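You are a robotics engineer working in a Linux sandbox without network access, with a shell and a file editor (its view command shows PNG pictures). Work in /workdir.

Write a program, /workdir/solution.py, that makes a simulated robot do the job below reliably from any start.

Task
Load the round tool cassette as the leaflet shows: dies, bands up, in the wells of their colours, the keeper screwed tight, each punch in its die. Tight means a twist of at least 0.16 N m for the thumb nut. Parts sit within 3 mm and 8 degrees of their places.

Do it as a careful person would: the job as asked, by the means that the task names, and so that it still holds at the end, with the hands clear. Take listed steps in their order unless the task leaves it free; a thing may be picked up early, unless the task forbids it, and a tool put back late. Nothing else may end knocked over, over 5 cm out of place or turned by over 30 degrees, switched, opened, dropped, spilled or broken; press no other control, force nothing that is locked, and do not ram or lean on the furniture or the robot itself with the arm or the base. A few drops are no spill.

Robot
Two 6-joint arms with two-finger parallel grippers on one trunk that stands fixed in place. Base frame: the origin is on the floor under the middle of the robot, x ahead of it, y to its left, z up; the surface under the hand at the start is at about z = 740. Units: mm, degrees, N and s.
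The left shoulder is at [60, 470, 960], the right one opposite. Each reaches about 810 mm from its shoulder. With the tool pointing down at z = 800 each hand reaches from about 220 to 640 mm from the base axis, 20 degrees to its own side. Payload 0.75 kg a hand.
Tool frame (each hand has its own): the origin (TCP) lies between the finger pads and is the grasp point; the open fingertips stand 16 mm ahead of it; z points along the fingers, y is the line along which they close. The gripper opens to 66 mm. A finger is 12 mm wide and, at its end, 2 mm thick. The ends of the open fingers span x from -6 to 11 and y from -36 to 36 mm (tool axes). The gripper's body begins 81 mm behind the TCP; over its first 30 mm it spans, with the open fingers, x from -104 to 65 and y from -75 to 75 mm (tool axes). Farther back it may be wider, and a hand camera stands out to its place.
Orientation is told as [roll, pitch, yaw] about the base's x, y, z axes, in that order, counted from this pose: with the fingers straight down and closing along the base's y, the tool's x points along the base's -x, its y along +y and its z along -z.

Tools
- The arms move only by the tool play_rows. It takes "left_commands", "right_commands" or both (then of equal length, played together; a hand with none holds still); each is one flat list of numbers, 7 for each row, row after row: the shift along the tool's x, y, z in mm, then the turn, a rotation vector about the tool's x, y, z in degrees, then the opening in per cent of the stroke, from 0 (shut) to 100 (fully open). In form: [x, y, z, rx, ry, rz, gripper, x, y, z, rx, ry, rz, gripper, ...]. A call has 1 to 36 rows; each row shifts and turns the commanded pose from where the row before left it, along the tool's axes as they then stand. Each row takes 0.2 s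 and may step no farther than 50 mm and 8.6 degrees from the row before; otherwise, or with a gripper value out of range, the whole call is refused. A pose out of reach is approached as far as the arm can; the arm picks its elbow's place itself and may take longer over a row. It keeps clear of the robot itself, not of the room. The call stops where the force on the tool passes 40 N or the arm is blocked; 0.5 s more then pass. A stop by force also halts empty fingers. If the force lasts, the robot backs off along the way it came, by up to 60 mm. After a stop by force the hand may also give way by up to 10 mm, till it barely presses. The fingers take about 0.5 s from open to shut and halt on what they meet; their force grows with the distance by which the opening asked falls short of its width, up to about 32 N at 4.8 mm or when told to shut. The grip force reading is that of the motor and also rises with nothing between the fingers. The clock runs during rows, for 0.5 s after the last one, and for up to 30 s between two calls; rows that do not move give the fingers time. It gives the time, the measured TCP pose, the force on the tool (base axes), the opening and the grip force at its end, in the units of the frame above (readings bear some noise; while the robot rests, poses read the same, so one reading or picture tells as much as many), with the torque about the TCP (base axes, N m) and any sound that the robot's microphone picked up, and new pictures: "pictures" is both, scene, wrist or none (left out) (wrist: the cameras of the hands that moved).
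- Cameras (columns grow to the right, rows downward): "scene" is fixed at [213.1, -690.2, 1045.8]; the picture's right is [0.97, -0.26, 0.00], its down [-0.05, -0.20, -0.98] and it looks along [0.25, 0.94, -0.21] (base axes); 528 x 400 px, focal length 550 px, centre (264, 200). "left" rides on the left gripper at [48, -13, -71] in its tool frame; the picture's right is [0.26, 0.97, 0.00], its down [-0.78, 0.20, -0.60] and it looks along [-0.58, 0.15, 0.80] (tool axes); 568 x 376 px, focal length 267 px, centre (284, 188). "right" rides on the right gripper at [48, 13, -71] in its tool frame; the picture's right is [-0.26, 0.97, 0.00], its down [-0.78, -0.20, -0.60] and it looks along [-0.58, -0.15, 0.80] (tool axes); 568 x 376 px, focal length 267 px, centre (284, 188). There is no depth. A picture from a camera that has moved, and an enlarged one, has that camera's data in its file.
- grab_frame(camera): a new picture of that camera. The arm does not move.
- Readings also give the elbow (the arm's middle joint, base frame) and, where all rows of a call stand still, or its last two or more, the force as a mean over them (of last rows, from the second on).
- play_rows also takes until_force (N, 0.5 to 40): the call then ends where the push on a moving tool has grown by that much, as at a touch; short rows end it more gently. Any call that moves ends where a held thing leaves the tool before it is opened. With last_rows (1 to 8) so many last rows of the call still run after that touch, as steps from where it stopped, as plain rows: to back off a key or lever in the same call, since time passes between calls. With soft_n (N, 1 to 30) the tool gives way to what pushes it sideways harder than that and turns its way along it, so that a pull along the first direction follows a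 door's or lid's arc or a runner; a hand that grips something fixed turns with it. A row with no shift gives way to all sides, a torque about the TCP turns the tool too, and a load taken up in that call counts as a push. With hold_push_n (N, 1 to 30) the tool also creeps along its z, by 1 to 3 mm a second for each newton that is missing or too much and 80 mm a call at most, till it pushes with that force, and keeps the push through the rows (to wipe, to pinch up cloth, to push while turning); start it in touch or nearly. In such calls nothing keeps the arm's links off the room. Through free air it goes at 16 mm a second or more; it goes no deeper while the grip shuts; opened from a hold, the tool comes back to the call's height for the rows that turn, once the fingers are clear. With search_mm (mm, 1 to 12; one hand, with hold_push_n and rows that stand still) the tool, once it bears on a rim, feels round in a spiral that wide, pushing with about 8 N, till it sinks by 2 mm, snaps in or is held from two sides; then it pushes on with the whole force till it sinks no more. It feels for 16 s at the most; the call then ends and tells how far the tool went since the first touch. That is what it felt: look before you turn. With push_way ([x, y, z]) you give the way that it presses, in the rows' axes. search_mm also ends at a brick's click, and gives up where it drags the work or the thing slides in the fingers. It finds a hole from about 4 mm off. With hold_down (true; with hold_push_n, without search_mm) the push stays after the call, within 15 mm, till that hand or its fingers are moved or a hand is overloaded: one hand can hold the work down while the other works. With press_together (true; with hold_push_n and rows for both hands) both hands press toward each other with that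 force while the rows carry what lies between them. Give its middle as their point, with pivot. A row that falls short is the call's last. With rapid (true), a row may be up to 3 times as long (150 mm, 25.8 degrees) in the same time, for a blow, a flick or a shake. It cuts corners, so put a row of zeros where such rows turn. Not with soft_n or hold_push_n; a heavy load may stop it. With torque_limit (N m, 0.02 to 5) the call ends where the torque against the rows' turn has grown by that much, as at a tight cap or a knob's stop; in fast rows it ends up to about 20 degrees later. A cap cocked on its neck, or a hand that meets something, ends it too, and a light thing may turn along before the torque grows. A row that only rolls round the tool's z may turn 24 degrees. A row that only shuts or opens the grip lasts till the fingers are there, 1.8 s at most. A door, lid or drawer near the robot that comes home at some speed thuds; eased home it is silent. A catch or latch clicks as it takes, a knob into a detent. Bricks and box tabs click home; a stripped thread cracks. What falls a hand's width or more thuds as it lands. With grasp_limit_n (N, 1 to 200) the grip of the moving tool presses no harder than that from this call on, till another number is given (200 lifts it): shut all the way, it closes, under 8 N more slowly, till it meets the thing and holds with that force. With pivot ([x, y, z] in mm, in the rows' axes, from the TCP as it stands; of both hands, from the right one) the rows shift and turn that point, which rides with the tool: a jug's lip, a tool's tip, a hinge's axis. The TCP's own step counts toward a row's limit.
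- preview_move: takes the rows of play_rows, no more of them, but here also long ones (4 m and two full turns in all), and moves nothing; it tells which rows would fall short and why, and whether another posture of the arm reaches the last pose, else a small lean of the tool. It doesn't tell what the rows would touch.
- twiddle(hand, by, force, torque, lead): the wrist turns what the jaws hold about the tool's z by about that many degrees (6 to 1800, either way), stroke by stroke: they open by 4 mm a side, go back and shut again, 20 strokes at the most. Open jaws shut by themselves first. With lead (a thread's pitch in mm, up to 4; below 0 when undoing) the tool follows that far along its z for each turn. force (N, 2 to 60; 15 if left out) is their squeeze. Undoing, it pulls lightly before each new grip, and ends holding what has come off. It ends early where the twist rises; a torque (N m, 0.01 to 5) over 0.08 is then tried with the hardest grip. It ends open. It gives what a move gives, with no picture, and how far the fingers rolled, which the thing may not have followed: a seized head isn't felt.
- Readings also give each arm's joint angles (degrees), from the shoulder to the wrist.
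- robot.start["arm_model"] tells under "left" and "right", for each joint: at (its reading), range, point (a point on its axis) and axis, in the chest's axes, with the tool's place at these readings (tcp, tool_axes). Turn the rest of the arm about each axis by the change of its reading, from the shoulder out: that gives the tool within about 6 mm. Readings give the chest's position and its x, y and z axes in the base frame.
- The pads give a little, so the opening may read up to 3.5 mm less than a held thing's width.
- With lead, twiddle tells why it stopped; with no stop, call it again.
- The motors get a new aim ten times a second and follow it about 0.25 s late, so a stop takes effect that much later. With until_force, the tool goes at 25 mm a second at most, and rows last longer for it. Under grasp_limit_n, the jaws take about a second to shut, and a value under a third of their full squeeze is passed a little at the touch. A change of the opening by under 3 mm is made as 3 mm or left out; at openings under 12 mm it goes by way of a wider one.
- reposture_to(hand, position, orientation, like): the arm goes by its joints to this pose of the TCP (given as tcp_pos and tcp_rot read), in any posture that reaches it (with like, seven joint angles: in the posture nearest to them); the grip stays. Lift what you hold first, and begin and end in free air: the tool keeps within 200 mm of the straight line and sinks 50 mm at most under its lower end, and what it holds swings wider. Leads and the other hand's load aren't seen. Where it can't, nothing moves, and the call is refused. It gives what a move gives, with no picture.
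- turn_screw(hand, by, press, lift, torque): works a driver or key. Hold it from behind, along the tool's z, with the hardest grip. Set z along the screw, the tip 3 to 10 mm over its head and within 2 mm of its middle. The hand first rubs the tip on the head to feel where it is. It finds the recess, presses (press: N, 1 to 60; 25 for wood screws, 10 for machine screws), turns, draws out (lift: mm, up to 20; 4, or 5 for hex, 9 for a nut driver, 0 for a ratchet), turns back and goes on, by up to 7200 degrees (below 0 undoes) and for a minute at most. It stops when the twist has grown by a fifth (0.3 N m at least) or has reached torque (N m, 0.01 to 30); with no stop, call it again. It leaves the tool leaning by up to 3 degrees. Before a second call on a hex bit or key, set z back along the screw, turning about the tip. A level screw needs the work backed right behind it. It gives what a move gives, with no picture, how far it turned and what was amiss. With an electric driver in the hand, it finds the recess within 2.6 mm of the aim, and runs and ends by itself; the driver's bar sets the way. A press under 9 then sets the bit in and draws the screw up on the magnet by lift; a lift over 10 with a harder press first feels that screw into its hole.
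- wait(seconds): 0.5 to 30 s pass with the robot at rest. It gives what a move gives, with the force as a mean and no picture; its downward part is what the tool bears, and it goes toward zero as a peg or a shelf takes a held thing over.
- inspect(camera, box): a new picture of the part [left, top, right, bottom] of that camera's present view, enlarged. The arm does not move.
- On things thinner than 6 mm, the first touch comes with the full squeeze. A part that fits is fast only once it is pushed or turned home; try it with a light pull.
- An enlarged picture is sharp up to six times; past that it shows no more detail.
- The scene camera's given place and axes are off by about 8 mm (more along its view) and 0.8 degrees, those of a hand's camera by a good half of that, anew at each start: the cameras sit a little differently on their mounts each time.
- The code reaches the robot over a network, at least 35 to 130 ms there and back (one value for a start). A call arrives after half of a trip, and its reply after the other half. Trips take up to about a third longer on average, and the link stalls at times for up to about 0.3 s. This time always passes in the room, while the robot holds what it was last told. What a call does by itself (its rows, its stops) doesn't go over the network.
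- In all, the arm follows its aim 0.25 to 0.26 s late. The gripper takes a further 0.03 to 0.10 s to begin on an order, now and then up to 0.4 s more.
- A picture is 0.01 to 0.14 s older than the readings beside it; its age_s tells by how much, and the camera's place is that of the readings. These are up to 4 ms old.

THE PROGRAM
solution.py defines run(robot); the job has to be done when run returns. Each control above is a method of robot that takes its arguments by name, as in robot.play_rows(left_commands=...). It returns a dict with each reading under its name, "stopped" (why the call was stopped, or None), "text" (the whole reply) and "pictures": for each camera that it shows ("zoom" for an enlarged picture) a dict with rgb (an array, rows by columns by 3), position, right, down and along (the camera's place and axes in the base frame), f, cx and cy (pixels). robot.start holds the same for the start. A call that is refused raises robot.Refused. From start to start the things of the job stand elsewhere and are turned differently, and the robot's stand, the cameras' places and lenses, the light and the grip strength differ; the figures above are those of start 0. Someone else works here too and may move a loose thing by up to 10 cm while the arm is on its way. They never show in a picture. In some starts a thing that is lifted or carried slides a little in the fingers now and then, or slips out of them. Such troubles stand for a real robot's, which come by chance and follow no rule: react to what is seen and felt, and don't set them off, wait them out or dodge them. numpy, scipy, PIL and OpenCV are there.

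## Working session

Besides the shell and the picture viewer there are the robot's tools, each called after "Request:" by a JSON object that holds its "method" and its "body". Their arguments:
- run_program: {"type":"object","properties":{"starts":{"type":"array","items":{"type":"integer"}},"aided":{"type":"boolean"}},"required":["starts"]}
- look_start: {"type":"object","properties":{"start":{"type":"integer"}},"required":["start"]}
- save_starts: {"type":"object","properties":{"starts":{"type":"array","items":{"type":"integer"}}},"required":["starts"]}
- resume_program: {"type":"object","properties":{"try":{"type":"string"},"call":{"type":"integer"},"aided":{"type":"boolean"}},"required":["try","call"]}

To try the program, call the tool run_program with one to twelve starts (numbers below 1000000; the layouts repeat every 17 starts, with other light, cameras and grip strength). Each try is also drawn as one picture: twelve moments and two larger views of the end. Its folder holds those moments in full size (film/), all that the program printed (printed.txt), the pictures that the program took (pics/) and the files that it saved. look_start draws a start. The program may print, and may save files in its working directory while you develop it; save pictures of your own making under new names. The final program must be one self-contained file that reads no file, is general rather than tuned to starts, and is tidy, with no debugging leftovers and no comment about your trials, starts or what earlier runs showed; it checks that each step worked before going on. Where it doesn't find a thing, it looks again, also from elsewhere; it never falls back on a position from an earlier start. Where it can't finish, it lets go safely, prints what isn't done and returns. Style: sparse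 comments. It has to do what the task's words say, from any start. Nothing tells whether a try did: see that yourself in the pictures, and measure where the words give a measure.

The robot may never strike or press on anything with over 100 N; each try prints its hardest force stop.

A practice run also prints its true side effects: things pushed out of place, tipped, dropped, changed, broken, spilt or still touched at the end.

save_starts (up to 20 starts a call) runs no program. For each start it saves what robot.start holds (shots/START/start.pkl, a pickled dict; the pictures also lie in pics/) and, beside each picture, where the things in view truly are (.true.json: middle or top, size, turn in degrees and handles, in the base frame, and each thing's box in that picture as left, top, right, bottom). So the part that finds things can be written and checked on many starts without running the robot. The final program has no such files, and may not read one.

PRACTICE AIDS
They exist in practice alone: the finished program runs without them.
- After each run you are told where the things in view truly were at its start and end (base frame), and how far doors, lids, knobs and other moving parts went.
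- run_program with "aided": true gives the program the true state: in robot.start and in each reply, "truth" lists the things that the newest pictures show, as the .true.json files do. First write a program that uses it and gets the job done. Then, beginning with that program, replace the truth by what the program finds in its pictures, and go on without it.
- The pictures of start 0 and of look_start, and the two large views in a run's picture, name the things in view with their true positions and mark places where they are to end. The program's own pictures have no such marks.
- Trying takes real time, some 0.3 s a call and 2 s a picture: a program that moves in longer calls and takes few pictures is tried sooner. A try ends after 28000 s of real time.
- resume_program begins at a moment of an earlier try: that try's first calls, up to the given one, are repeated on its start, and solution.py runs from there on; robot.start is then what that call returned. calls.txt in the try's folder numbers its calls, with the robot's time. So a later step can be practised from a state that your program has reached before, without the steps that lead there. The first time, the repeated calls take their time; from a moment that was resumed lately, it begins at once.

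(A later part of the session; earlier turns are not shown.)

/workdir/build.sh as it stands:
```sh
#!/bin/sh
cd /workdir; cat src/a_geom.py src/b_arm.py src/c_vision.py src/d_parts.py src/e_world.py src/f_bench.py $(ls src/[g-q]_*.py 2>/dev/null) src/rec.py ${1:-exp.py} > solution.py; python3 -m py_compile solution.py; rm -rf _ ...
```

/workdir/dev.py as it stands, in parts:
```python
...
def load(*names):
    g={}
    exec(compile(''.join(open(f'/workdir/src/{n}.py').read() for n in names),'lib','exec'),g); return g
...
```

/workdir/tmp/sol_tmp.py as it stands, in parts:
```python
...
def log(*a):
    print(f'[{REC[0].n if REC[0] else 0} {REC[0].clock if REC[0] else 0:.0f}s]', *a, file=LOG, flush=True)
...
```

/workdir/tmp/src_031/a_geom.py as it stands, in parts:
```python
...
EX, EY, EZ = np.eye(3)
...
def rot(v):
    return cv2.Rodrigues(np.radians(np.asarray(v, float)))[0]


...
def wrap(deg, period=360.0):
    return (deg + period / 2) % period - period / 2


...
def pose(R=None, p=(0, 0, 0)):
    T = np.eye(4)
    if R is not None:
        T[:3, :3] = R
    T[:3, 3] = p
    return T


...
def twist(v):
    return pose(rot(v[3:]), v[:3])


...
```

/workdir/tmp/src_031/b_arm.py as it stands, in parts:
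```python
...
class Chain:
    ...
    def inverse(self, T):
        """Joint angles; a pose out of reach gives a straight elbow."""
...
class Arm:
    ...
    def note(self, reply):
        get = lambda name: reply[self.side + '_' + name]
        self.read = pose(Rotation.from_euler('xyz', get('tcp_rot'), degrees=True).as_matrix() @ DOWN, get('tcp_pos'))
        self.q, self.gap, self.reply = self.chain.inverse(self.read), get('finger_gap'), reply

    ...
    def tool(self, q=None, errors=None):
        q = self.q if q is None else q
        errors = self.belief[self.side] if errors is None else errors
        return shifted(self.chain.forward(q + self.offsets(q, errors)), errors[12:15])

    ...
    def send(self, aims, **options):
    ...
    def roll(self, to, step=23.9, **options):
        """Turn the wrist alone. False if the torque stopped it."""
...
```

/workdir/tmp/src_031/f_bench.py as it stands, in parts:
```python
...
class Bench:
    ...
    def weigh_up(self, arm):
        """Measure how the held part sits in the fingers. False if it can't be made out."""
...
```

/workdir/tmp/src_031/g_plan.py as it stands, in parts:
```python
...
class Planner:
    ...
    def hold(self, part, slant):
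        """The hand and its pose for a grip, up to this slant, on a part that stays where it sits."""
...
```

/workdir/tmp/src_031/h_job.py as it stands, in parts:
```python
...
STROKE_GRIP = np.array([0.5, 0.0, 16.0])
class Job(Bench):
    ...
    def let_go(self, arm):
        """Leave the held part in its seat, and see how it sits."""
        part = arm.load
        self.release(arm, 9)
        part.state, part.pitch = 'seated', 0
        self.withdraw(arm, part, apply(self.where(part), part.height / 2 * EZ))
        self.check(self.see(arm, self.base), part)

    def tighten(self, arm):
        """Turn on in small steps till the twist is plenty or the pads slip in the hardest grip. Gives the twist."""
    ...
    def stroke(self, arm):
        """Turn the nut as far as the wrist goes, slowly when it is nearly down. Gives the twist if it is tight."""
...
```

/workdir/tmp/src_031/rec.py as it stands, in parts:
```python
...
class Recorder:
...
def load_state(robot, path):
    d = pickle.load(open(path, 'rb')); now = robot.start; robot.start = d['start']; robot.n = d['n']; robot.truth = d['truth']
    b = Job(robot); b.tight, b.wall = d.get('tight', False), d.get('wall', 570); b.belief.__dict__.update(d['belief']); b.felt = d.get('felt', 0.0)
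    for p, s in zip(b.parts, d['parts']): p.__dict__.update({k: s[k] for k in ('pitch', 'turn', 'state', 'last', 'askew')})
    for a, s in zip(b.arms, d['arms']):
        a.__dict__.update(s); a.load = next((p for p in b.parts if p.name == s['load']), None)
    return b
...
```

```bash
cd /workdir && for r in runs/028* runs/029* runs/030* runs/031*; do echo "== $r"; sed -n '/^def run/,$p' $r/solution.py | head -30; cut -c1-170 $r/printed.txt | head -60; done
```

```text
== runs/028_start10
def run(robot):
    side='left'
    def show(tag,r):
        z=(R.from_euler('xyz',r[side+'_tcp_rot'],degrees=True).as_matrix()@np.diag([-1,1,-1]))[:,2]
        print(tag,'tw %.3f'%-np.dot(r[side+'_torque'],z),'q',r[side+'_joint angles'][-1],'gap',r[side+'_finger_gap'],'F',r[side+'_finger_force'],r[side+'_force'],r.get('stopped'))
    def look():
        r=robot.grab_frame(camera=side); t={x['name']:x for x in r['truth']}
        print('   nut',t['thumb nut']['yaw'],t['thumb nut']['centre'],'base',t['cassette base']['yaw'])
    def roll(step,n,**kw):
        r=robot.play_rows(**{side+'_commands':[0,0,0,0,0,step,0]*n},**kw); show(f'roll {step}x{n}',r)
    show('start',robot.start); look()
    for s in (0.5,1,2,4,8): show(f'wait {s}',robot.wait(seconds=s))
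    look()
    roll(8,3); show('wait',robot.wait(seconds=1)); look()
    roll(23,2); show('wait',robot.wait(seconds=1)); look()
    r=robot.twiddle(hand=side,by=90,force=60,torque=0.5,lead=1.25); print(r['text'][:600]); show('twiddle',r); look()
    r=robot.twiddle(hand=side,by=90,force=60,torque=0.17,lead=1.25); print(r['text'][:600]); show('twiddle',r); look()
start tw 0.212 q -26.6 gap 29.1 F 23.9 [1.0, -1.0, 6.7] None
   nut -40.0 [348.0, 143.0, 797.0] base -10.0
wait 0.5 tw 0.074 q -27.2 gap 29.1 F 23.6 [1.7, -2.9, 7.3] None
wait 1 tw 0.127 q -27.2 gap 29.1 F 24.1 [0.6, -2.5, 8.1] None
wait 2 tw 0.089 q -27.3 gap 29.1 F 23.8 [1.0, -1.3, 8.3] None
wait 4 tw 0.053 q -27.4 gap 29.1 F 23.7 [-0.2, -1.2, 7.1] None
wait 8 tw 0.095 q -27.4 gap 29.1 F 23.9 [0.0, -0.6, 6.6] None
   nut -40.0 [348.0, 143.0, 797.0] base -10.0
roll 8x3 tw 0.155 q -50.8 gap 29.4 F 23.6 [-1.2, 0.7, 5.1] None
wait tw 0.169 q -51.0 gap 29.1 F 24.1 [-1.2, 0.6, 6.5] None
   nut -40.0 [348.0, 143.0, 797.0] base -10.0
roll 23x2 tw 0.236 q -96.4 gap 29.4 F 23.9 [0.8, 0.3, 3.3] None
wait tw 0.129 q -97.1 gap 29.1 F 23.2 [0.5, 0.6, 4.1] None
   nut -41.0 [348.0, 143.0, 797.0] base -10.0
clock: 520.5
left_tcp_pos: [352.4, 130.2, 791.3]
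left_tcp_rot: [-2.7, 0.6, 139.8]
left_force: [-0.6, 0.2, 2.5]
left_mean force: [-0.53, 0.76, 2.62]
left_torque: [0.22, 0.22, 0.06]
left_finger_gap: 0.0
left_finger_force: 19.3
left_joint angles: [50.5, 33.1, 0.0, 95.7, -3.5, 51.1, -167.5]
left_elbow: [196.0, 305.2, 1179.1]
right_tcp_pos: [256.2, -436.1, 1093.5]
right_tcp_rot: [3.4, -2.2, 26.2]
right_force: [0.3, 0.3, 0.3]
right_mean force: [-0.05, 0.16, -0.07]
right_torque: [-0.03, -0.03, 0.02]
right_finger_gap: 46.2
right_finger_force: 0.1
right_joint angles: [5.8, -30.5, 0.0, 112.1, 4.0, 97.6,
twiddle tw 0.045 q -167.5 gap 0.0 F 19.3 [-0.6, 0.2, 2.5] the grip shut on nothing
   nut -45.0 [333.0, 153.0, 797.0] base -14.0
clock: 522.6
left_tcp_pos: [352.4, 130.2, 791.2]
left_tcp_rot: [-2.7, 0.6, 139.8]
left_force: [-0.2, 0.9, 2.5]
left_mean force: [-0.75, 0.8, 2.51]
left_torque: [0.23, 0.19, 0.05]
left_finger_gap: 0.0
left_finger_force: 18.6
left_joint angles: [50.5, 33.1, 0.0, 95.7, -3.5, 51.1, -167.5]
left_elbow: [196.0, 305.2, 1179.1]
right_tcp_pos: [256.2, -436.1, 1093.5]
right_tcp_rot: [3.4, -2.2, 26.2]
right_force: [-0.1, -0.6, 0.1]
right_mean force: [0.07, -0.08, 0.07]
right_torque: [0.0, 0.0, 0.02]
right_finger_gap: 46.2
right_finger_force: 0.1
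right_joint angles: [5.8, -30.5, 0.0, 112.1, 4.0, 97.6, -20
twiddle tw 0.036 q -167.5 gap 0.0 F 18.6 [-0.2, 0.9, 2.5] the jaws are shut, and hold nothing
   nut -45.0 [333.0, 153.0, 797.0] base -14.0
== runs/029_start10
def run(robot):
    job = load_state(Recorder(robot), '/workdir/runs/027_start10/state_295.pkl')
    arm = job.hold(job.nut, 0)
    job.nut.state, job.nut.askew = 'askew', arm.tool() @ arm.grasp
    for step in (2.0, 5, 12, 23):
        job.regrip(arm)
        t = job.robot.truth
        print('step', step, 'nut', t['thumb nut']['yaw'], t['cassette base']['yaw'])
        for limit in (0.14, 0.17, 0.2, 0.23, 0.26, 0.3):
            q = arm.q[5]; t0 = arm.twist()
            free = arm.roll(arm.chain.inverse(arm.aim)[5] + (23.9 if step < 20 else 46), step, torque_limit=limit)
            print('  ', limit, 'before %.2f' % t0, 'free' if free else 'STOP', 'turned %.1f' % (arm.q[5] - q), 'twist %.2f' % arm.twist(), arm.gap, (arm.reply['stopped'] or '')[:100])
            arm.note(job.robot.wait(seconds=3.0))
    job.let_go(arm)
    print('nut', t['thumb nut']['yaw'], t['cassette base']['yaw'])
step 2.0 nut -40.0 -10.0
   0.14 before -0.02 STOP turned 19.1 twist -0.08 29.1 stopped in row 11 (left hand): the torque grew by the amount asked; the commanded pose is now the me
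   0.17 before -0.11 free turned 22.4 twist 0.19 29.1 
   0.2 before 0.18 free turned 24.0 twist 0.18 29.1 
   0.23 before 0.20 free turned 23.8 twist 0.14 29.4 
   0.26 before 0.18 free turned 23.7 twist 0.21 29.4 
   0.3 before 0.22 free turned 23.5 twist 0.22 29.1 
step 5 nut -40.0 -10.0
   0.14 before -0.00 STOP turned 18.8 twist -0.15 29.1 stopped in row 5 (left hand): the torque grew by the amount asked; the commanded pose is now the mea
   0.17 before -0.06 STOP turned 10.2 twist -0.16 28.8 stopped in row 4 (left hand): the torque grew by the amount asked; the commanded pose is now the mea
   0.2 before -0.12 free turned 23.1 twist 0.05 26.9 
Traceback (most recent call last):
  File "solution.py", line 1966, in run
    free = arm.roll(arm.chain.inverse(arm.aim)[5] + (23.9 if step < 20 else 46), step, torque_limit=limit)
  File "solution.py", line 344, in roll
    self.send([self.aim @ pose(rot(EZ * by * min(k, n) / n)) for k in range(1, n + 2)], **options)
    ~~~~~~~~~^^^^^^^^^^^^^^^^^^^^^^^^^^^^^^^^^^^^^^^^^^^^^^^^^^^^^^^^^^^^^^^^^^^^^^^^^^^^^^^^^^^^^
  File "solution.py", line 277, in send
    raise Blocked(f"{self.side} hand: {self.reply['stopped'] or 'out of reach'}")
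<run_path>.Blocked: left hand: stopped in row 6 (left hand): the held thing left the tool; the commanded pose is now the measured one
== runs/030_start10
def run(robot):
    side='left'
    def tw(r):
        z=(R.from_euler('xyz',r[side+'_tcp_rot'],degrees=True).as_matrix()@np.diag([-1,1,-1]))[:,2]
        return -np.dot(r[side+'_torque'],z)
    def look():
        r=robot.grab_frame(camera=side); t={x['name']:x for x in r['truth']}
        return t['thumb nut']['yaw']-t['cassette base']['yaw'], t['cassette base']['yaw']
    def roll(step,n,**kw):
        return robot.play_rows(**{side+'_commands':[0,0,0,0,0,step,0]*n},**kw)
    q0=robot.start[side+'_joint angles'][-1]; print(q0,look())
    r=roll(5,10); cmd=q0-50
    for k in range(26):
        r=roll(1.5,1); cmd-=1.5
        w=robot.wait(seconds=0.5)
        print('cmd %.1f lag %.1f tw %.2f | lag %.1f tw %.2f'%(cmd,r[side+'_joint angles'][-1]-cmd,tw(r),w[side+'_joint angles'][-1]-cmd,tw(w)),look(),r[side+'_finger_gap'])
    for step,n in ((5,3),(12,2),(23,1)):
        r=roll(step,n); cmd-=step*n
        print('fast',step,'lag %.1f tw %.2f'%(r[side+'_joint angles'][-1]-cmd,tw(r)),look(),r[side+'_finger_gap'])
160.4 (54.0, -9.0)
cmd 108.9 lag 0.2 tw 0.03 | lag 0.1 tw 0.01 (3.0, -9.0) 29.4
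cmd 107.4 lag 0.5 tw -0.00 | lag 0.2 tw -0.03 (2.0, -9.0) 29.1
cmd 105.9 lag 0.3 tw 0.01 | lag 0.2 tw 0.03 (0.0, -9.0) 29.1
cmd 104.4 lag 0.6 tw 0.05 | lag 0.6 tw 0.04 (-1.0, -9.0) 29.1
cmd 102.9 lag 0.1 tw 0.04 | lag 0.0 tw -0.00 (-3.0, -9.0) 29.1
cmd 101.4 lag 0.7 tw 0.09 | lag 0.7 tw 0.08 (-4.0, -9.0) 29.1
cmd 99.9 lag 0.3 tw 0.01 | lag 0.2 tw 0.11 (-6.0, -9.0) 29.1
cmd 98.4 lag 0.3 tw -0.01 | lag 0.3 tw -0.01 (-7.0, -9.0) 29.1
cmd 96.9 lag 0.4 tw 0.04 | lag 0.3 tw 0.01 (-8.0, -9.0) 29.1
cmd 95.4 lag 0.4 tw -0.00 | lag 0.4 tw -0.03 (-10.0, -9.0) 29.1
cmd 93.9 lag 0.7 tw 0.07 | lag 0.7 tw 0.09 (-11.0, -9.0) 29.1
cmd 92.4 lag 0.2 tw 0.01 | lag 0.2 tw -0.02 (-13.0, -9.0) 29.1
cmd 90.9 lag 0.8 tw 0.05 | lag 0.3 tw 0.05 (-14.0, -9.0) 29.1
cmd 89.4 lag 0.6 tw 0.09 | lag 0.6 tw 0.19 (-15.0, -9.0) 29.1
cmd 87.9 lag 0.5 tw 0.09 | lag 0.4 tw 0.10 (-17.0, -9.0) 29.1
cmd 86.4 lag 0.9 tw 0.09 | lag 0.7 tw 0.08 (-18.0, -9.0) 29.1
cmd 84.9 lag 0.7 tw 0.11 | lag 0.6 tw 0.10 (-20.0, -9.0) 29.1
cmd 83.4 lag 0.7 tw 0.09 | lag 0.6 tw 0.12 (-21.0, -9.0) 29.1
cmd 81.9 lag 0.9 tw 0.13 | lag 0.6 tw 0.08 (-21.0, -9.0) 29.4
cmd 80.4 lag 1.3 tw 0.23 | lag 1.3 tw 0.26 (-22.0, -9.0) 29.4
cmd 78.9 lag 0.7 tw 0.15 | lag 0.7 tw 0.12 (-22.0, -9.0) 29.4
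cmd 77.4 lag 1.2 tw 0.17 | lag 0.7 tw 0.14 (-22.0, -9.0) 29.4
cmd 75.9 lag 0.7 tw 0.11 | lag 0.4 tw 0.05 (-22.0, -9.0) 29.1
cmd 74.4 lag 1.3 tw 0.22 | lag 1.2 tw 0.21 (-23.0, -9.0) 29.1
cmd 72.9 lag 0.6 tw 0.16 | lag 0.5 tw 0.14 (-24.0, -9.0) 29.1
cmd 71.4 lag 1.3 tw 0.27 | lag 1.3 tw 0.28 (-24.0, -9.0) 29.1
fast 5 lag 1.1 tw 0.17 (-27.0, -9.0) 29.1
fast 12 lag 1.3 tw 0.16 (-34.0, -11.0) 28.8
fast 23 lag 1.2 tw 0.15 (-33.0, -14.0) 26.6
== runs/031_start106
def run(robot):
    side='left'
    def tw(r):
        z=(R.from_euler('xyz',r[side+'_tcp_rot'],degrees=True).as_matrix()@np.diag([-1,1,-1]))[:,2]
        return -np.dot(r[side+'_torque'],z)
    def look():
        r=robot.grab_frame(camera=side); t={x['name']:x for x in r['truth']}
        return t['thumb nut']['yaw']-t['cassette base']['yaw'], t['cassette base']['yaw']
    def roll(step,n,**kw):
        return robot.play_rows(**{side+'_commands':[0,0,0,0,0,step,0]*n},**kw)
    q0=robot.start[side+'_joint angles'][-1]; print(q0,look())
    r=roll(5,10); cmd=q0-50
    for k in range(26):
        r=roll(1.5,1); cmd-=1.5
        w=robot.wait(seconds=0.5)
        print('cmd %.1f lag %.1f tw %.2f | lag %.1f tw %.2f'%(cmd,r[side+'_joint angles'][-1]-cmd,tw(r),w[side+'_joint angles'][-1]-cmd,tw(w)),look(),r[side+'_finger_gap'])
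    for step,n in ((5,3),(12,2),(23,1)):
        r=roll(step,n); cmd-=step*n
        print('fast',step,'lag %.1f tw %.2f'%(r[side+'_joint angles'][-1]-cmd,tw(r)),look(),r[side+'_finger_gap'])
160.5 (-26.0, -90.0)
cmd 109.0 lag 0.7 tw 0.10 | lag 0.7 tw 0.11 (-77.0, -90.0) 29.0
cmd 107.5 lag 0.5 tw 0.11 | lag 0.5 tw 0.09 (-78.0, -90.0) 29.0
cmd 106.0 lag 0.4 tw 0.08 | lag 0.3 tw 0.10 (-80.0, -90.0) 29.0
cmd 104.5 lag 0.4 tw 0.02 | lag 0.3 tw 0.07 (-81.0, -90.0) 29.0
cmd 103.0 lag 0.6 tw 0.10 | lag 0.5 tw 0.09 (-83.0, -90.0) 29.0
cmd 101.5 lag 0.5 tw 0.07 | lag 0.5 tw 0.08 (-84.0, -90.0) 29.0
cmd 100.0 lag 0.4 tw 0.03 | lag 0.4 tw 0.01 (-86.0, -90.0) 29.0
cmd 98.5 lag 0.5 tw 0.11 | lag 0.4 tw 0.13 (-87.0, -90.0) 29.0
cmd 97.0 lag 0.6 tw 0.12 | lag 0.5 tw 0.13 (-89.0, -90.0) 29.0
cmd 95.5 lag 0.6 tw 0.13 | lag 0.6 tw 0.15 (-90.0, -90.0) 29.0
cmd 94.0 lag 0.8 tw 0.15 | lag 0.7 tw 0.18 (269.0, -90.0) 29.0
cmd 92.5 lag 1.0 tw 0.17 | lag 0.9 tw 0.15 (268.0, -90.0) 29.0
cmd 91.0 lag 1.0 tw 0.20 | lag 0.9 tw 0.18 (266.0, -90.0) 29.0
cmd 89.5 lag 0.8 tw 0.20 | lag 0.7 tw 0.18 (264.0, -90.0) 29.0
cmd 88.0 lag 1.2 tw 0.26 | lag 1.2 tw 0.19 (264.0, -90.0) 29.0
cmd 86.5 lag 1.3 tw 0.25 | lag 1.2 tw 0.23 (262.0, -90.0) 29.0
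cmd 85.0 lag 1.2 tw 0.33 | lag 1.2 tw 0.28 (261.0, -90.0) 29.0
cmd 83.5 lag 1.3 tw 0.27 | lag 1.3 tw 0.29 (259.0, -90.0) 29.0
cmd 82.0 lag 1.4 tw 0.27 | lag 1.3 tw 0.27 (258.0, -90.0) 29.0
cmd 80.5 lag 1.3 tw 0.28 | lag 0.9 tw 0.18 (257.0, -90.0) 29.0
cmd 79.0 lag 1.2 tw 0.30 | lag 1.2 tw 0.31 (256.0, -90.0) 29.0
cmd 77.5 lag 1.6 tw 0.30 | lag 1.5 tw 0.30 (255.0, -90.0) 29.0
cmd 76.0 lag 1.4 tw 0.29 | lag 1.4 tw 0.29 (254.0, -90.0) 29.0
cmd 74.5 lag 1.7 tw 0.40 | lag 1.0 tw 0.21 (254.0, -91.0) 29.0
cmd 73.0 lag 1.3 tw 0.30 | lag 1.2 tw 0.29 (253.0, -91.0) 29.0
cmd 71.5 lag 1.6 tw 0.33 | lag 1.6 tw 0.29 (252.0, -91.0) 29.0
fast 5 lag 1.4 tw 0.33 (248.0, -93.0) 29.0
fast 12 lag 1.2 tw 0.22 (248.0, -97.0) 28.0
fast 23 lag 1.7 tw 0.26 (248.0, -100.0) 24.8
```

```bash
cd /workdir && for r in 027_start10 033_start208 027_start104 033_start210; do echo == $r; grep -n "tighten\|TRUTH nut" runs/$r/log.txt | cut -c1-200; done
cat > exp2.py <<'EOF'


def run(robot):
    job = load_state(Recorder(robot), STATE)
    nut = job.nut
    arm = job.hold(nut, 0)
    nut.state, nut.askew = 'askew', arm.tool() @ arm.grasp
    t = job.robot.truth

    def rel():
        job.robot.grab_frame(camera=arm.side)
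        return wrap(t['thumb nut']['yaw'] - t['cassette base']['yaw'] - zero), t['cassette base']['yaw'], t['cassette base']['centre'][:2]
    zero = 0
    zero = rel()[0]
    print('start', rel())
    real_roll = arm.roll

    def regrip(at):
        arm.roll = lambda to, *a, **k: real_roll(at if to == -160 else to, *a, **k)
        job.regrip(arm)
        arm.roll = real_roll

    def undo():
        for k in range(5):
            regrip(40)
            arm.roll(arm.chain.inverse(arm.aim)[5] - 24, 12)
            r = rel()[0]
            print('  undo', r)
            if r > 12:
                break
        regrip(40)
        arm.roll(arm.chain.inverse(arm.aim)[5] - (70 - r), 12)
        print('  undone', rel())

    def burst(step, n):
        regrip(-60)
        arm.send([arm.aim @ pose(rot(EZ * step * (k + 1))) for k in range(n)])
        tw, gap = arm.twist(), arm.gap
        print('  burst', step, n, 'tw %.2f' % tw, gap, rel())

    for step, n in BURSTS:
        try:
            undo()
            regrip(-160)
            felt = job.stroke(arm)
            print('stroke+tighten %.2f' % felt, rel())
            regrip(-160)
            felt = job.tighten(arm)
            print('tighten %.2f' % felt, rel())
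            for k in range(3):
                burst(step, n)
        except Blocked as e:
            print(e); arm.note(job.robot.wait(seconds=1.0))
    undo()
    regrip(-100)
    arm.roll(arm.chain.inverse(arm.aim)[5] + 35, 9)
    for k in range(24):
        arm.roll(arm.chain.inverse(arm.aim)[5] + 1.5)
        print('%.2f' % arm.twist(), '%.1f' % (arm.chain.inverse(arm.aim)[5] - arm.q[5]), rel()[0], end=' | ')
    job.let_go(arm)


STATE = '/workdir/runs/027_start10/state_295.pkl'
BURSTS = [(12, 2), (23, 1), (7, 4), (16, 1)]
EOF
./build.sh exp2.py
```

```text
== 027_start10
47:[32 34s] TRUTH nut [456.0, -18.0, 748.0] -76.0 0 | believed loose 0 [474.55  -8.48 748.56] -3
185:[174 236s] TRUTH nut [268.0, 0.0, 748.0] -60.0 0 | believed loose 0 [269.6    0.4  748.06] 10
195:[184 254s] TRUTH nut [268.0, 0.0, 792.0] -60.0 0 | believed held 0 [0. 0. 8.] 0
234:[257 416s] tighten [0.18 0.13 0.2  0.21 0.16 0.14 0.19 0.19 0.22] 0.1871978132118279 -61.11634255936876 29.1 24.4
237:[271 430s] tighten [0.21 0.18 0.22 0.24 0.24 0.22 0.19 0.2  0.25] 0.22179775051804648 -139.19395105118676 29.1 24.0
241:[275 434s] TRUTH nut [348.0, 143.0, 797.0] -40.0 0 | believed askew 0 [347.22 143.53 799.29] 26
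250:[291 453s] tighten [0.28 0.25 0.2  0.17 0.25 0.13 0.27 0.18 0.19] 0.1988443011650921 26.61346858536855 29.1 23.8
254:[295 457s] TRUTH nut [348.0, 143.0, 797.0] -40.0 0 | believed seated 0 [346.54 143.54 797.14] 20
== 033_start208
73:[74 77s] TRUTH nut [334.0, 247.0, 748.0] 169.0 0 | believed loose 0 [333.72 249.38 747.99] 2
183:[179 209s] TRUTH nut [334.0, 246.0, 794.0] 168.0 0 | believed held 0 [0. 0. 8.] 0
226:[254 381s] tighten [0.17 0.14 0.22 0.12 0.2  0.22] 0.1767009707237948 -49.43812769139367 27.9 22.2
231:[271 398s] tighten [0.16 0.16 0.18 0.21 0.22 0.27 0.26 0.18 0.17] 0.2179181960694326 -138.7191729039384 29.1 25.2
235:[275 402s] TRUTH nut [400.0, 104.0, 797.0] 166.0 0 | believed seated 0 [402.51 109.25 797.15] -10
== 027_start104
64:[53 64s] TRUTH nut [482.0, 249.0, 748.0] 150.0 0 | believed loose 0 [481.57 243.84 748.33] 5
210:[205 255s] TRUTH nut [482.0, 248.0, 793.0] 149.0 0 | believed held 0 [0. 0. 8.] 0
251:[283 425s] tighten [0.25 0.22 0.3  0.28 0.3  0.22 0.2  0.2  0.26] 0.24476153240315526 -71.0588015052687 29.3 22.4
254:[297 439s] tighten [0.27 0.21 0.21 0.2  0.26 0.26 0.24 0.26 0.25] 0.2452688629064069 -139.69665985471934 29.3 22.0
258:[301 443s] TRUTH nut [431.0, 126.0, 797.0] 153.0 0 | believed askew 0 [427.82 121.79 799.89] 7
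267:[319 463s] tighten [0.21 0.19 0.21 0.27 0.16 0.22 0.24 0.2  0.31] 0.23257880796705457 19.489161677286486 29.0 22.1
271:[323 467s] TRUTH nut [431.0, 126.0, 797.0] 152.0 0 | believed seated 0 [428.01 122.13 797.26] 0
== 033_start210
50:[32 31s] TRUTH nut [320.0, 15.0, 748.0] 143.0 0 | believed loose 0 [307.65  12.4  748.13] 0
186:[160 212s] TRUTH nut [321.0, 17.0, 793.0] 143.0 1 | believed held 0 [0. 0. 8.] 0
227:[233 381s] tighten [0.23 0.22 0.25 0.18 0.24 0.25 0.28 0.26 0.3 ] 0.2508374532615007 -103.78192693004056 29.0 25.5
230:[247 395s] tighten [0.25 0.22 0.3  0.23 0.21 0.26 0.2  0.27 0.27] 0.23692681986576206 -139.25731014234998 29.1 25.2
234:[251 399s] TRUTH nut [473.0, 79.0, 797.0] -157.0 0 | believed seated 0 [466.09  79.18 797.25] 49
```

Request:
{"method": "resume_program", "body": {"try": "027_start10", "call": 295, "aided": true}}

```text
start 10: the program ran to its end; ended at 932 s after 533 calls; force stops 0; side effects: none; picture: runs/035_start10/film.png
truly, at the start (base frame, mm): cassette base middle [349.0, 143.0, 769.0], turned -10.0 degrees; red upsetting die middle [416.0, 282.0, 753.0], turned -108.0 degrees; red upsetting punch middle [583.0, 161.0, 771.0], turned 6.0 degrees; yellow hexagon die middle [499.0, 262.0, 753.0], turned 17.0 degrees; yellow hexagon punch middle [646.0, 128.0, 771.0], turned 156.0 degrees; blue piercing die middle [520.0, 109.0, 753.0], turned 134.0 degrees; blue piercing punch middle [455.0, 63.0, 771.0], turned 49.0 degrees; keeper disc middle [349.0, -121.0, 748.0], turned 104.0 degrees; thumb nut middle [456.0, -18.0, 748.0], turned -76.0 degrees; punch stand middle [560.0, -35.0, 752.0], turned -90.0 degrees; carbide segment middle [395.0, -287.0, 754.0], turned 110.0 degrees; carbide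 segment middle [460.0, -287.0, 754.0], turned -110.0 degrees; carbide segment middle [395.0, -345.0, 754.0], turned -10.0 degrees; carbide segment middle [525.0, -287.0, 754.0], turned 40.0 degrees; carbide segment middle [460.0, -345.0, 754.0], turned 10.0 degrees; carbide segment middle [525.0, -345.0, 754.0], turned 175.0 degrees
truly, at the end (base frame, mm): cassette base middle [353.0, 140.0, 769.0], turned -11.0 degrees; red upsetting die middle [359.0, 172.0, 759.0], turned -158.0 degrees; red upsetting punch middle [583.0, 161.0, 771.0], turned 6.0 degrees; yellow hexagon die middle [321.0, 129.0, 759.0], turned 77.0 degrees; yellow hexagon punch middle [646.0, 128.0, 771.0], turned 156.0 degrees; blue piercing die middle [377.0, 118.0, 759.0], turned 138.0 degrees; blue piercing punch middle [455.0, 63.0, 771.0], turned 49.0 degrees; keeper disc middle [353.0, 140.0, 780.0], turned 108.0 degrees; thumb nut middle [353.0, 140.0, 797.0], turned -51.0 degrees; punch stand middle [560.0, -35.0, 752.0], turned -90.0 degrees; carbide segment middle [395.0, -345.0, 754.0], turned -10.0 degrees; flanged casing middle [465.0, -470.0, 757.0], turned -90.0 degrees; carbide segment middle [460.0, -345.0, 754.0], turned 10.0 degrees; carbide segment middle [460.0, -287.0, 754.0], turned -110.0 degrees; leaflet middle [783.0, 80.0, 873.0], turned -94.0 degrees; clamp ring middle [465.0, -595.0, 748.0], turned -70.0 degrees
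start (0.0, -10.0, [348.0, 143.0])
  undo 0.0
  undo 0.0
  undo 0.0
  undo 0.0
  undo 0.0
  undone (0.0, -10.0, [348.0, 143.0])
stroke+tighten 0.21 (0.0, -10.0, [348.0, 143.0])
tighten 0.27 (-2.0, -11.0, [347.0, 143.0])
  burst 12 2 tw 0.17 29.4 (-2.0, -11.0, [348.0, 143.0])
  burst 12 2 tw 0.28 29.4 (-2.0, -11.0, [348.0, 143.0])
  burst 12 2 tw 0.17 29.4 (-2.0, -11.0, [348.0, 143.0])
  undo -1.0
  undo -1.0
  undo -1.0
  undo -1.0
  undo -1.0
  undone (-1.0, -11.0, [348.0, 142.0])
stroke+tighten 0.25 (-1.0, -11.0, [348.0, 142.0])
tighten 0.19 (-1.0, -11.0, [348.0, 142.0])
  burst 23 1 tw 0.24 29.7 (-1.0, -11.0, [348.0, 142.0])
  burst 23 1 tw 0.23 29.7 (-1.0, -11.0, [348.0, 142.0])
  burst 23 1 tw 0.13 29.7 (-2.0, -11.0, [348.0, 142.0])
  undo 3.0
  undo 9.0
  undo 33.0
  undone (70.0, -10.0, [349.0, 142.0])
stroke+tighten 0.20 (2.0, -10.0, [349.0, 142.0])
tighten 0.21 (0.0, -10.0, [349.0, 142.0])
  burst 7 4 tw 0.09 29.1 (0.0, -10.0, [349.0, 142.0])
  burst 7 4 tw 0.30 29.1 (-6.0, -13.0, [351.0, 141.0])
  burst 7 4 tw 0.15 29.4 (-6.0, -13.0, [351.0, 141.0])
  undo -6.0
  undo -5.0
  undo -5.0
  undo -4.0
  undo -4.0
  undone (-4.0, -11.0, [353.0, 139.0])
stroke+tighten 0.20 (-4.0, -11.0, [353.0, 139.0])
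tighten 0.19 (-4.0, -11.0, [353.0, 139.0])
  burst 16 1 tw 0.23 29.4 (-4.0, -11.0, [353.0, 139.0])
  burst 16 1 tw 0.30 29.4 (-4.0, -11.0, [353.0, 139.0])
  burst 16 1 tw 0.29 29.4 (-4.0, -11.0, [353.0, 139.0])
  undo -4.0
  undo -4.0
  undo -4.0
  undo -4.0
  undo -4.0
  undone (-4.0, -11.0, [353.0, 139.0])
0.21 1.6 -5.0 | 0.14 1.3 -5.0 | 0.18 1.4 -5.0 | 0.17 1.6 -5.0 | 0.18 1.1 -5.0 | 0.28 1.8 -5.0 | 0.20 1.3 -5.0 | 0.31 2.0 -5.0 | 0.20 1.7 -5.0 | 0.31 2.1 -5.0 | 0.21 1.7 -5.0 | 0.24 1.7 -5.0 | 0.21 1.8 -5.0 | 0.29 1.8 -5.0 | 0.34 2.0 -5.0 | 0.34 2.1 -5.0 | 0.27 1.9 -6.0 | 0.30 1.9 -7.0 | 0.27 1.9 -8.0 | 0.36 1.7 -9.0 | 0.29 1.5 -10.0 | 0.38 2.0 -10.0 | 0.30 1.7 -10.0 | 0.44 2.4 -10.0 |
```

```bash
cd /workdir && cat > t40.py <<'EOF'
from dev import *
from scipy.spatial.transform import Rotation as R
run=glob.glob(f'runs/{sys.argv[1]}*')[0]; lo,hi=int(sys.argv[2]),int(sys.argv[3])
out=[]
with open(run+'/log.pkl','rb') as f:
    while True:
        try: out.append(pickle.load(f))
        except Exception: break
print(len(out))
for k in range(len(out))[lo:hi]:
    n,kw,r=out[k]
    if n=='play_rows':
        side='left' if 'left_commands' in kw else 'right'
        c=np.array(kw[side+'_commands']).reshape(-1,7)
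        z=(R.from_euler('xyz',r[side+'_tcp_rot'],degrees=True).as_matrix()@np.diag([-1,1,-1]))[:,2]
        print(k,len(c),'roll %.1f'%c[:,5].sum(),'tw %.2f'%-np.dot(r[side+'_torque'],z),r[side+'_tcp_pos'],r[side+'_joint angles'][-1],'gap',r[side+'_finger_gap'],'F',r[side+'_finger_force'],r[side+'_force'],(r['stopped'] or '')[:30])
    elif r.get('truth') and len(sys.argv)>4:
        t={x['name']:x for x in r['truth']}
        if 'thumb nut' in t: print('     ',t['thumb nut']['yaw'],t['thumb nut']['centre'],t['cassette base']['yaw'])
EOF
python3 t40.py 035 -62 -3
```

```text
534
472 2 roll 0.0 tw -0.09 [354.6, 134.6, 806.5] 34.5 gap 44.2 F 0.1 [-3.5, 3.1, -2.1] 
473 4 roll -66.0 tw -0.05 [354.5, 134.3, 806.7] 100.2 gap 44.2 F 0.0 [2.8, -2.3, -2.1] 
475 2 roll 0.4 tw 0.02 [354.4, 134.6, 805.3] 99.6 gap 44.2 F 0.1 [5.2, -7.7, 0.6] 
476 2 roll -0.1 tw -0.05 [354.8, 136.3, 817.4] 99.3 gap 44.2 F 0.0 [-0.8, 1.0, -8.6] 
477 4 roll 0.2 tw 0.01 [353.7, 136.2, 804.1] 99.9 gap 44.2 F 0.1 [0.0, -2.2, 6.2] 
478 2 roll -0.2 tw 0.04 [355.5, 134.6, 816.6] 99.6 gap 44.2 F 0.1 [-1.8, 0.7, -9.1] 
479 4 roll 0.4 tw -0.02 [354.3, 136.0, 803.4] 99.0 gap 44.2 F 0.0 [1.6, -2.3, 5.1] 
480 2 roll 0.0 tw -0.03 [354.3, 136.1, 803.2] 99.1 gap 29.1 F 23.6 [-6.2, 6.3, 3.7] 
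481 5 roll 35.0 tw 0.19 [354.9, 135.5, 803.2] 65.1 gap 29.4 F 23.8 [-1.2, -0.1, 3.5] 
482 2 roll 1.5 tw 0.21 [354.9, 135.4, 803.1] 63.8 gap 29.4 F 24.6 [3.6, -4.8, 5.5] 
484 2 roll 1.5 tw 0.14 [354.7, 135.3, 803.0] 61.9 gap 29.1 F 24.1 [0.9, -2.4, 5.5] 
486 2 roll 1.5 tw 0.18 [354.6, 135.3, 803.0] 60.5 gap 29.1 F 23.7 [-0.5, 0.2, 4.9] 
488 2 roll 1.5 tw 0.17 [354.4, 135.2, 802.9] 59.2 gap 29.1 F 24.1 [-3.1, 1.5, 3.4] 
490 2 roll 1.5 tw 0.18 [353.7, 135.3, 802.8] 57.2 gap 29.1 F 23.9 [-2.6, 0.5, 3.7] 
492 2 roll 1.5 tw 0.28 [353.6, 135.3, 802.7] 56.4 gap 29.1 F 24.1 [2.5, -3.8, 4.9] 
494 2 roll 1.5 tw 0.20 [353.4, 135.2, 802.7] 54.4 gap 29.1 F 23.5 [-1.6, -0.3, 3.8] 
496 2 roll 1.5 tw 0.31 [353.3, 135.2, 802.6] 53.6 gap 29.1 F 23.6 [2.2, -4.0, 3.7] 
498 2 roll 1.5 tw 0.20 [353.3, 135.2, 802.7] 51.9 gap 29.1 F 23.4 [-6.0, 4.5, 3.4] 
500 2 roll 1.5 tw 0.31 [353.2, 135.1, 802.7] 50.8 gap 29.1 F 24.4 [-2.0, 1.3, 4.2] 
502 2 roll 1.5 tw 0.21 [352.7, 135.2, 802.5] 48.9 gap 29.1 F 23.9 [-7.3, 5.9, 2.3] 
504 2 roll 1.5 tw 0.24 [352.6, 135.3, 802.0] 47.4 gap 29.1 F 24.1 [5.6, -9.5, 9.2] 
506 2 roll 1.5 tw 0.21 [352.3, 135.3, 802.0] 46.0 gap 29.1 F 23.8 [-3.6, 1.0, 5.7] 
508 2 roll 1.5 tw 0.29 [352.0, 135.4, 802.1] 44.5 gap 29.1 F 24.5 [-5.1, 4.2, 2.3] 
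510 2 roll 1.5 tw 0.34 [351.8, 135.4, 802.0] 43.1 gap 29.1 F 24.1 [-1.7, -4.0, 7.6] 
512 2 roll 1.5 tw 0.34 [351.6, 135.5, 801.9] 41.7 gap 29.1 F 24.3 [-0.4, -4.0, 9.6] 
514 2 roll 1.5 tw 0.27 [351.5, 135.6, 801.9] 40.1 gap 29.1 F 24.0 [-1.5, -1.5, 8.6] 
516 2 roll 1.5 tw 0.30 [351.1, 135.8, 801.9] 38.5 gap 29.1 F 24.1 [-5.2, 3.1, 7.1] 
518 2 roll 1.5 tw 0.27 [351.0, 135.9, 801.9] 37.1 gap 29.1 F 23.5 [-5.6, 2.5, 6.0] 
520 2 roll 1.5 tw 0.36 [350.9, 136.0, 801.9] 35.2 gap 29.1 F 24.0 [-5.7, 3.3, 7.7] 
522 2 roll 1.5 tw 0.29 [350.6, 136.2, 801.9] 33.7 gap 29.1 F 23.9 [-5.0, 3.4, 6.4] 
524 2 roll 1.5 tw 0.38 [350.8, 136.3, 801.9] 32.8 gap 29.1 F 23.9 [-3.3, 1.2, 7.7] 
526 2 roll 1.5 tw 0.30 [350.4, 136.6, 801.9] 30.9 gap 28.8 F 23.9 [-5.9, 2.7, 6.9] 
528 2 roll 1.5 tw 0.44 [350.3, 136.7, 801.9] 30.1 gap 28.8 F 24.6 [-8.5, 5.2, 7.1] 
530 1 roll 0.0 tw 0.22 [350.1, 136.8, 802.0] 29.3 gap 28.8 F 24.2 [1.3, -3.1, 1.0] 
```

```bash
cd /workdir && cat > exp2.py <<'EOF'


def run(robot):
    job = load_state(Recorder(robot), STATE)
    nut = job.nut
    arm = job.hold(nut, 0)
    nut.state, nut.askew = 'askew', arm.tool() @ arm.grasp
    t = job.robot.truth

    def rel():
        job.robot.grab_frame(camera=arm.side)
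        return wrap(t['thumb nut']['yaw'] - t['cassette base']['yaw'] - zero), t['cassette base']['yaw'], t['cassette base']['centre'][:2]
    zero = 0
    zero = rel()[0]
    print('start', rel())
    real_roll = arm.roll

    def regrip(at):
        arm.roll = lambda to, *a, **k: real_roll(at if to == -160 else to, *a, **k)
        job.regrip(arm)
        arm.roll = real_roll

    for z in (16, 13, 19, 21.5):
        for x in (0.5, 3, 5.5, -2):
            STROKE_GRIP[:] = x, 0, z
            try:
                regrip(-60)
                job.weigh_up(arm)
                g0, tw = arm.grasp[:3, 3].copy(), []
                for k in range(9):
                    arm.roll(arm.chain.inverse(arm.aim)[5] + 2.5)
                    tw.append(arm.twist())
                job.weigh_up(arm)
                print(x, z, g0.round(1), arm.grasp[:3, 3].round(1), 'tw %.3f' % np.mean(tw[-6:]), np.round(tw, 2), arm.gap, rel())
            except Blocked as e:
                print(x, z, e); arm.note(job.robot.wait(seconds=1.0))
    job.let_go(arm)


STATE = '/workdir/runs/027_start10/state_295.pkl'
EOF
./build.sh exp2.py
```

```text
(no output)
```

Request:
{"method": "resume_program", "body": {"try": "027_start10", "call": 295, "aided": true}}

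```text
start 10: the program ran to its end; ended at 763 s after 351 calls; force stops 0; side effects: none; picture: runs/036_start10/film.png
truly, at the start (base frame, mm): cassette base middle [349.0, 143.0, 769.0], turned -10.0 degrees; red upsetting die middle [416.0, 282.0, 753.0], turned -108.0 degrees; red upsetting punch middle [583.0, 161.0, 771.0], turned 6.0 degrees; yellow hexagon die middle [499.0, 262.0, 753.0], turned 17.0 degrees; yellow hexagon punch middle [646.0, 128.0, 771.0], turned 156.0 degrees; blue piercing die middle [520.0, 109.0, 753.0], turned 134.0 degrees; blue piercing punch middle [455.0, 63.0, 771.0], turned 49.0 degrees; keeper disc middle [349.0, -121.0, 748.0], turned 104.0 degrees; thumb nut middle [456.0, -18.0, 748.0], turned -76.0 degrees; punch stand middle [560.0, -35.0, 752.0], turned -90.0 degrees; carbide segment middle [395.0, -287.0, 754.0], turned 110.0 degrees; carbide segment middle [460.0, -287.0, 754.0], turned -110.0 degrees; carbide segment middle [395.0, -345.0, 754.0], turned -10.0 degrees; carbide segment middle [525.0, -287.0, 754.0], turned 40.0 degrees; carbide segment middle [460.0, -345.0, 754.0], turned 10.0 degrees; carbide segment middle [525.0, -345.0, 754.0], turned 175.0 degrees
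truly, at the end (base frame, mm): cassette base middle [346.0, 147.0, 769.0], turned -14.0 degrees; red upsetting die middle [354.0, 180.0, 759.0], turned -161.0 degrees; red upsetting punch middle [583.0, 161.0, 771.0], turned 6.0 degrees; yellow hexagon die middle [314.0, 138.0, 759.0], turned 74.0 degrees; yellow hexagon punch middle [646.0, 128.0, 771.0], turned 156.0 degrees; blue piercing die middle [370.0, 124.0, 759.0], turned 135.0 degrees; blue piercing punch middle [455.0, 63.0, 771.0], turned 49.0 degrees; keeper disc middle [346.0, 148.0, 780.0], turned 105.0 degrees; thumb nut middle [346.0, 147.0, 797.0], turned -51.0 degrees; punch stand middle [560.0, -35.0, 752.0], turned -90.0 degrees; carbide segment middle [395.0, -345.0, 754.0], turned -10.0 degrees; flanged casing middle [465.0, -470.0, 757.0], turned -90.0 degrees; carbide segment middle [460.0, -345.0, 754.0], turned 10.0 degrees; carbide segment middle [460.0, -287.0, 754.0], turned -110.0 degrees; clamp ring middle [465.0, -595.0, 748.0], turned -70.0 degrees; leaflet middle [783.0, 80.0, 873.0], turned -94.0 degrees
start (0.0, -10.0, [348.0, 143.0])
0.5 16 [ 0.5  0.3 15.1] [-2.8  0.4 14.7] tw 0.314 [0.21 0.25 0.26 0.26 0.38 0.24 0.32 0.32 0.36] 29.1 (-6.0, -10.0, [348.0, 143.0])
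3 16 [ 1.6  0.2 15.4] [ 1.1  0.2 14.8] tw 0.341 [0.19 0.24 0.21 0.36 0.31 0.35 0.32 0.34 0.36] 29.1 (-6.0, -10.0, [348.0, 144.0])
5.5 16 [ 6.   0.3 15.9] [ 3.9  0.3 15.1] tw 0.265 [0.18 0.16 0.29 0.21 0.23 0.29 0.22 0.31 0.33] 29.1 (-6.0, -10.0, [348.0, 144.0])
-2 16 [-1.6  0.1 16. ] [-2.8  0.4 15.3] tw 0.277 [0.16 0.17 0.15 0.33 0.28 0.26 0.17 0.29 0.33] 29.1 (-7.0, -10.0, [348.0, 144.0])
0.5 13 [ 0.1  0.3 13.2] [-2.5  0.4 12.1] tw 0.282 [0.12 0.16 0.29 0.18 0.37 0.29 0.22 0.29 0.34] 29.1 (-6.0, -11.0, [348.0, 144.0])
3 13 [ 2.7  0.2 12.9] [ 1.6  0.2 12.2] tw 0.240 [0.17 0.15 0.24 0.19 0.23 0.3  0.19 0.22 0.31] 29.1 (-6.0, -11.0, [348.0, 144.0])
5.5 13 [ 5.9  0.3 12.9] [ 8.7  0.2 12.6] tw 0.288 [0.26 0.24 0.23 0.26 0.29 0.21 0.37 0.25 0.36] 29.1 (-6.0, -12.0, [347.0, 145.0])
-2 13 [-2.8  0.2 13.1] [-5.1  0.3 11.8] tw 0.194 [0.24 0.23 0.18 0.2  0.21 0.19 0.17 0.23 0.16] 28.6 (-6.0, -12.0, [347.0, 145.0])
0.5 19 [ 0.7  0.2 20. ] [ 1.4  0.3 21.6] tw 0.252 [0.13 0.2  0.25 0.28 0.31 0.25 0.26 0.17 0.24] 29.4 (-7.0, -12.0, [347.0, 145.0])
3 19 [ 3.   0.2 19. ] [ 1.9  0.2 18.1] tw 0.216 [0.2  0.23 0.17 0.2  0.18 0.21 0.18 0.18 0.35] 29.4 (-7.0, -12.0, [347.0, 145.0])
5.5 19 [ 5.3  0.2 18.6] [ 4.9  0.3 17.6] tw 0.250 [0.21 0.16 0.29 0.2  0.19 0.29 0.3  0.22 0.3 ] 29.4 (-7.0, -12.0, [347.0, 145.0])
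-2 19 [-2.   0.2 18.6] [-2.2  0.4 17.5] tw 0.248 [0.14 0.31 0.18 0.22 0.22 0.27 0.16 0.26 0.34] 29.1 (-7.0, -12.0, [347.0, 145.0])
0.5 21.5 [ 0.9  0.2 22. ] [-2.1  0.4 21.2] tw 0.287 [0.19 0.14 0.17 0.19 0.24 0.24 0.31 0.37 0.36] 29.1 (-7.0, -12.0, [347.0, 146.0])
3 21.5 [ 3.6  0.2 22. ] [ 2.4  0.3 21.1] tw 0.248 [0.14 0.28 0.21 0.16 0.25 0.34 0.2  0.33 0.2 ] 29.4 (-8.0, -12.0, [347.0, 146.0])
5.5 21.5 [ 5.8  0.2 22.5] [ 7.8  0.2 23.5] tw 0.254 [0.12 0.24 0.2  0.27 0.25 0.21 0.32 0.29 0.19] 29.1 (-7.0, -14.0, [346.0, 147.0])
-2 21.5 [-1.7  0.3 21.4] [-1.9  0.4 20.8] tw 0.216 [0.09 0.31 0.22 0.13 0.18 0.32 0.24 0.18 0.24] 29.1 (-7.0, -14.0, [346.0, 147.0])
```

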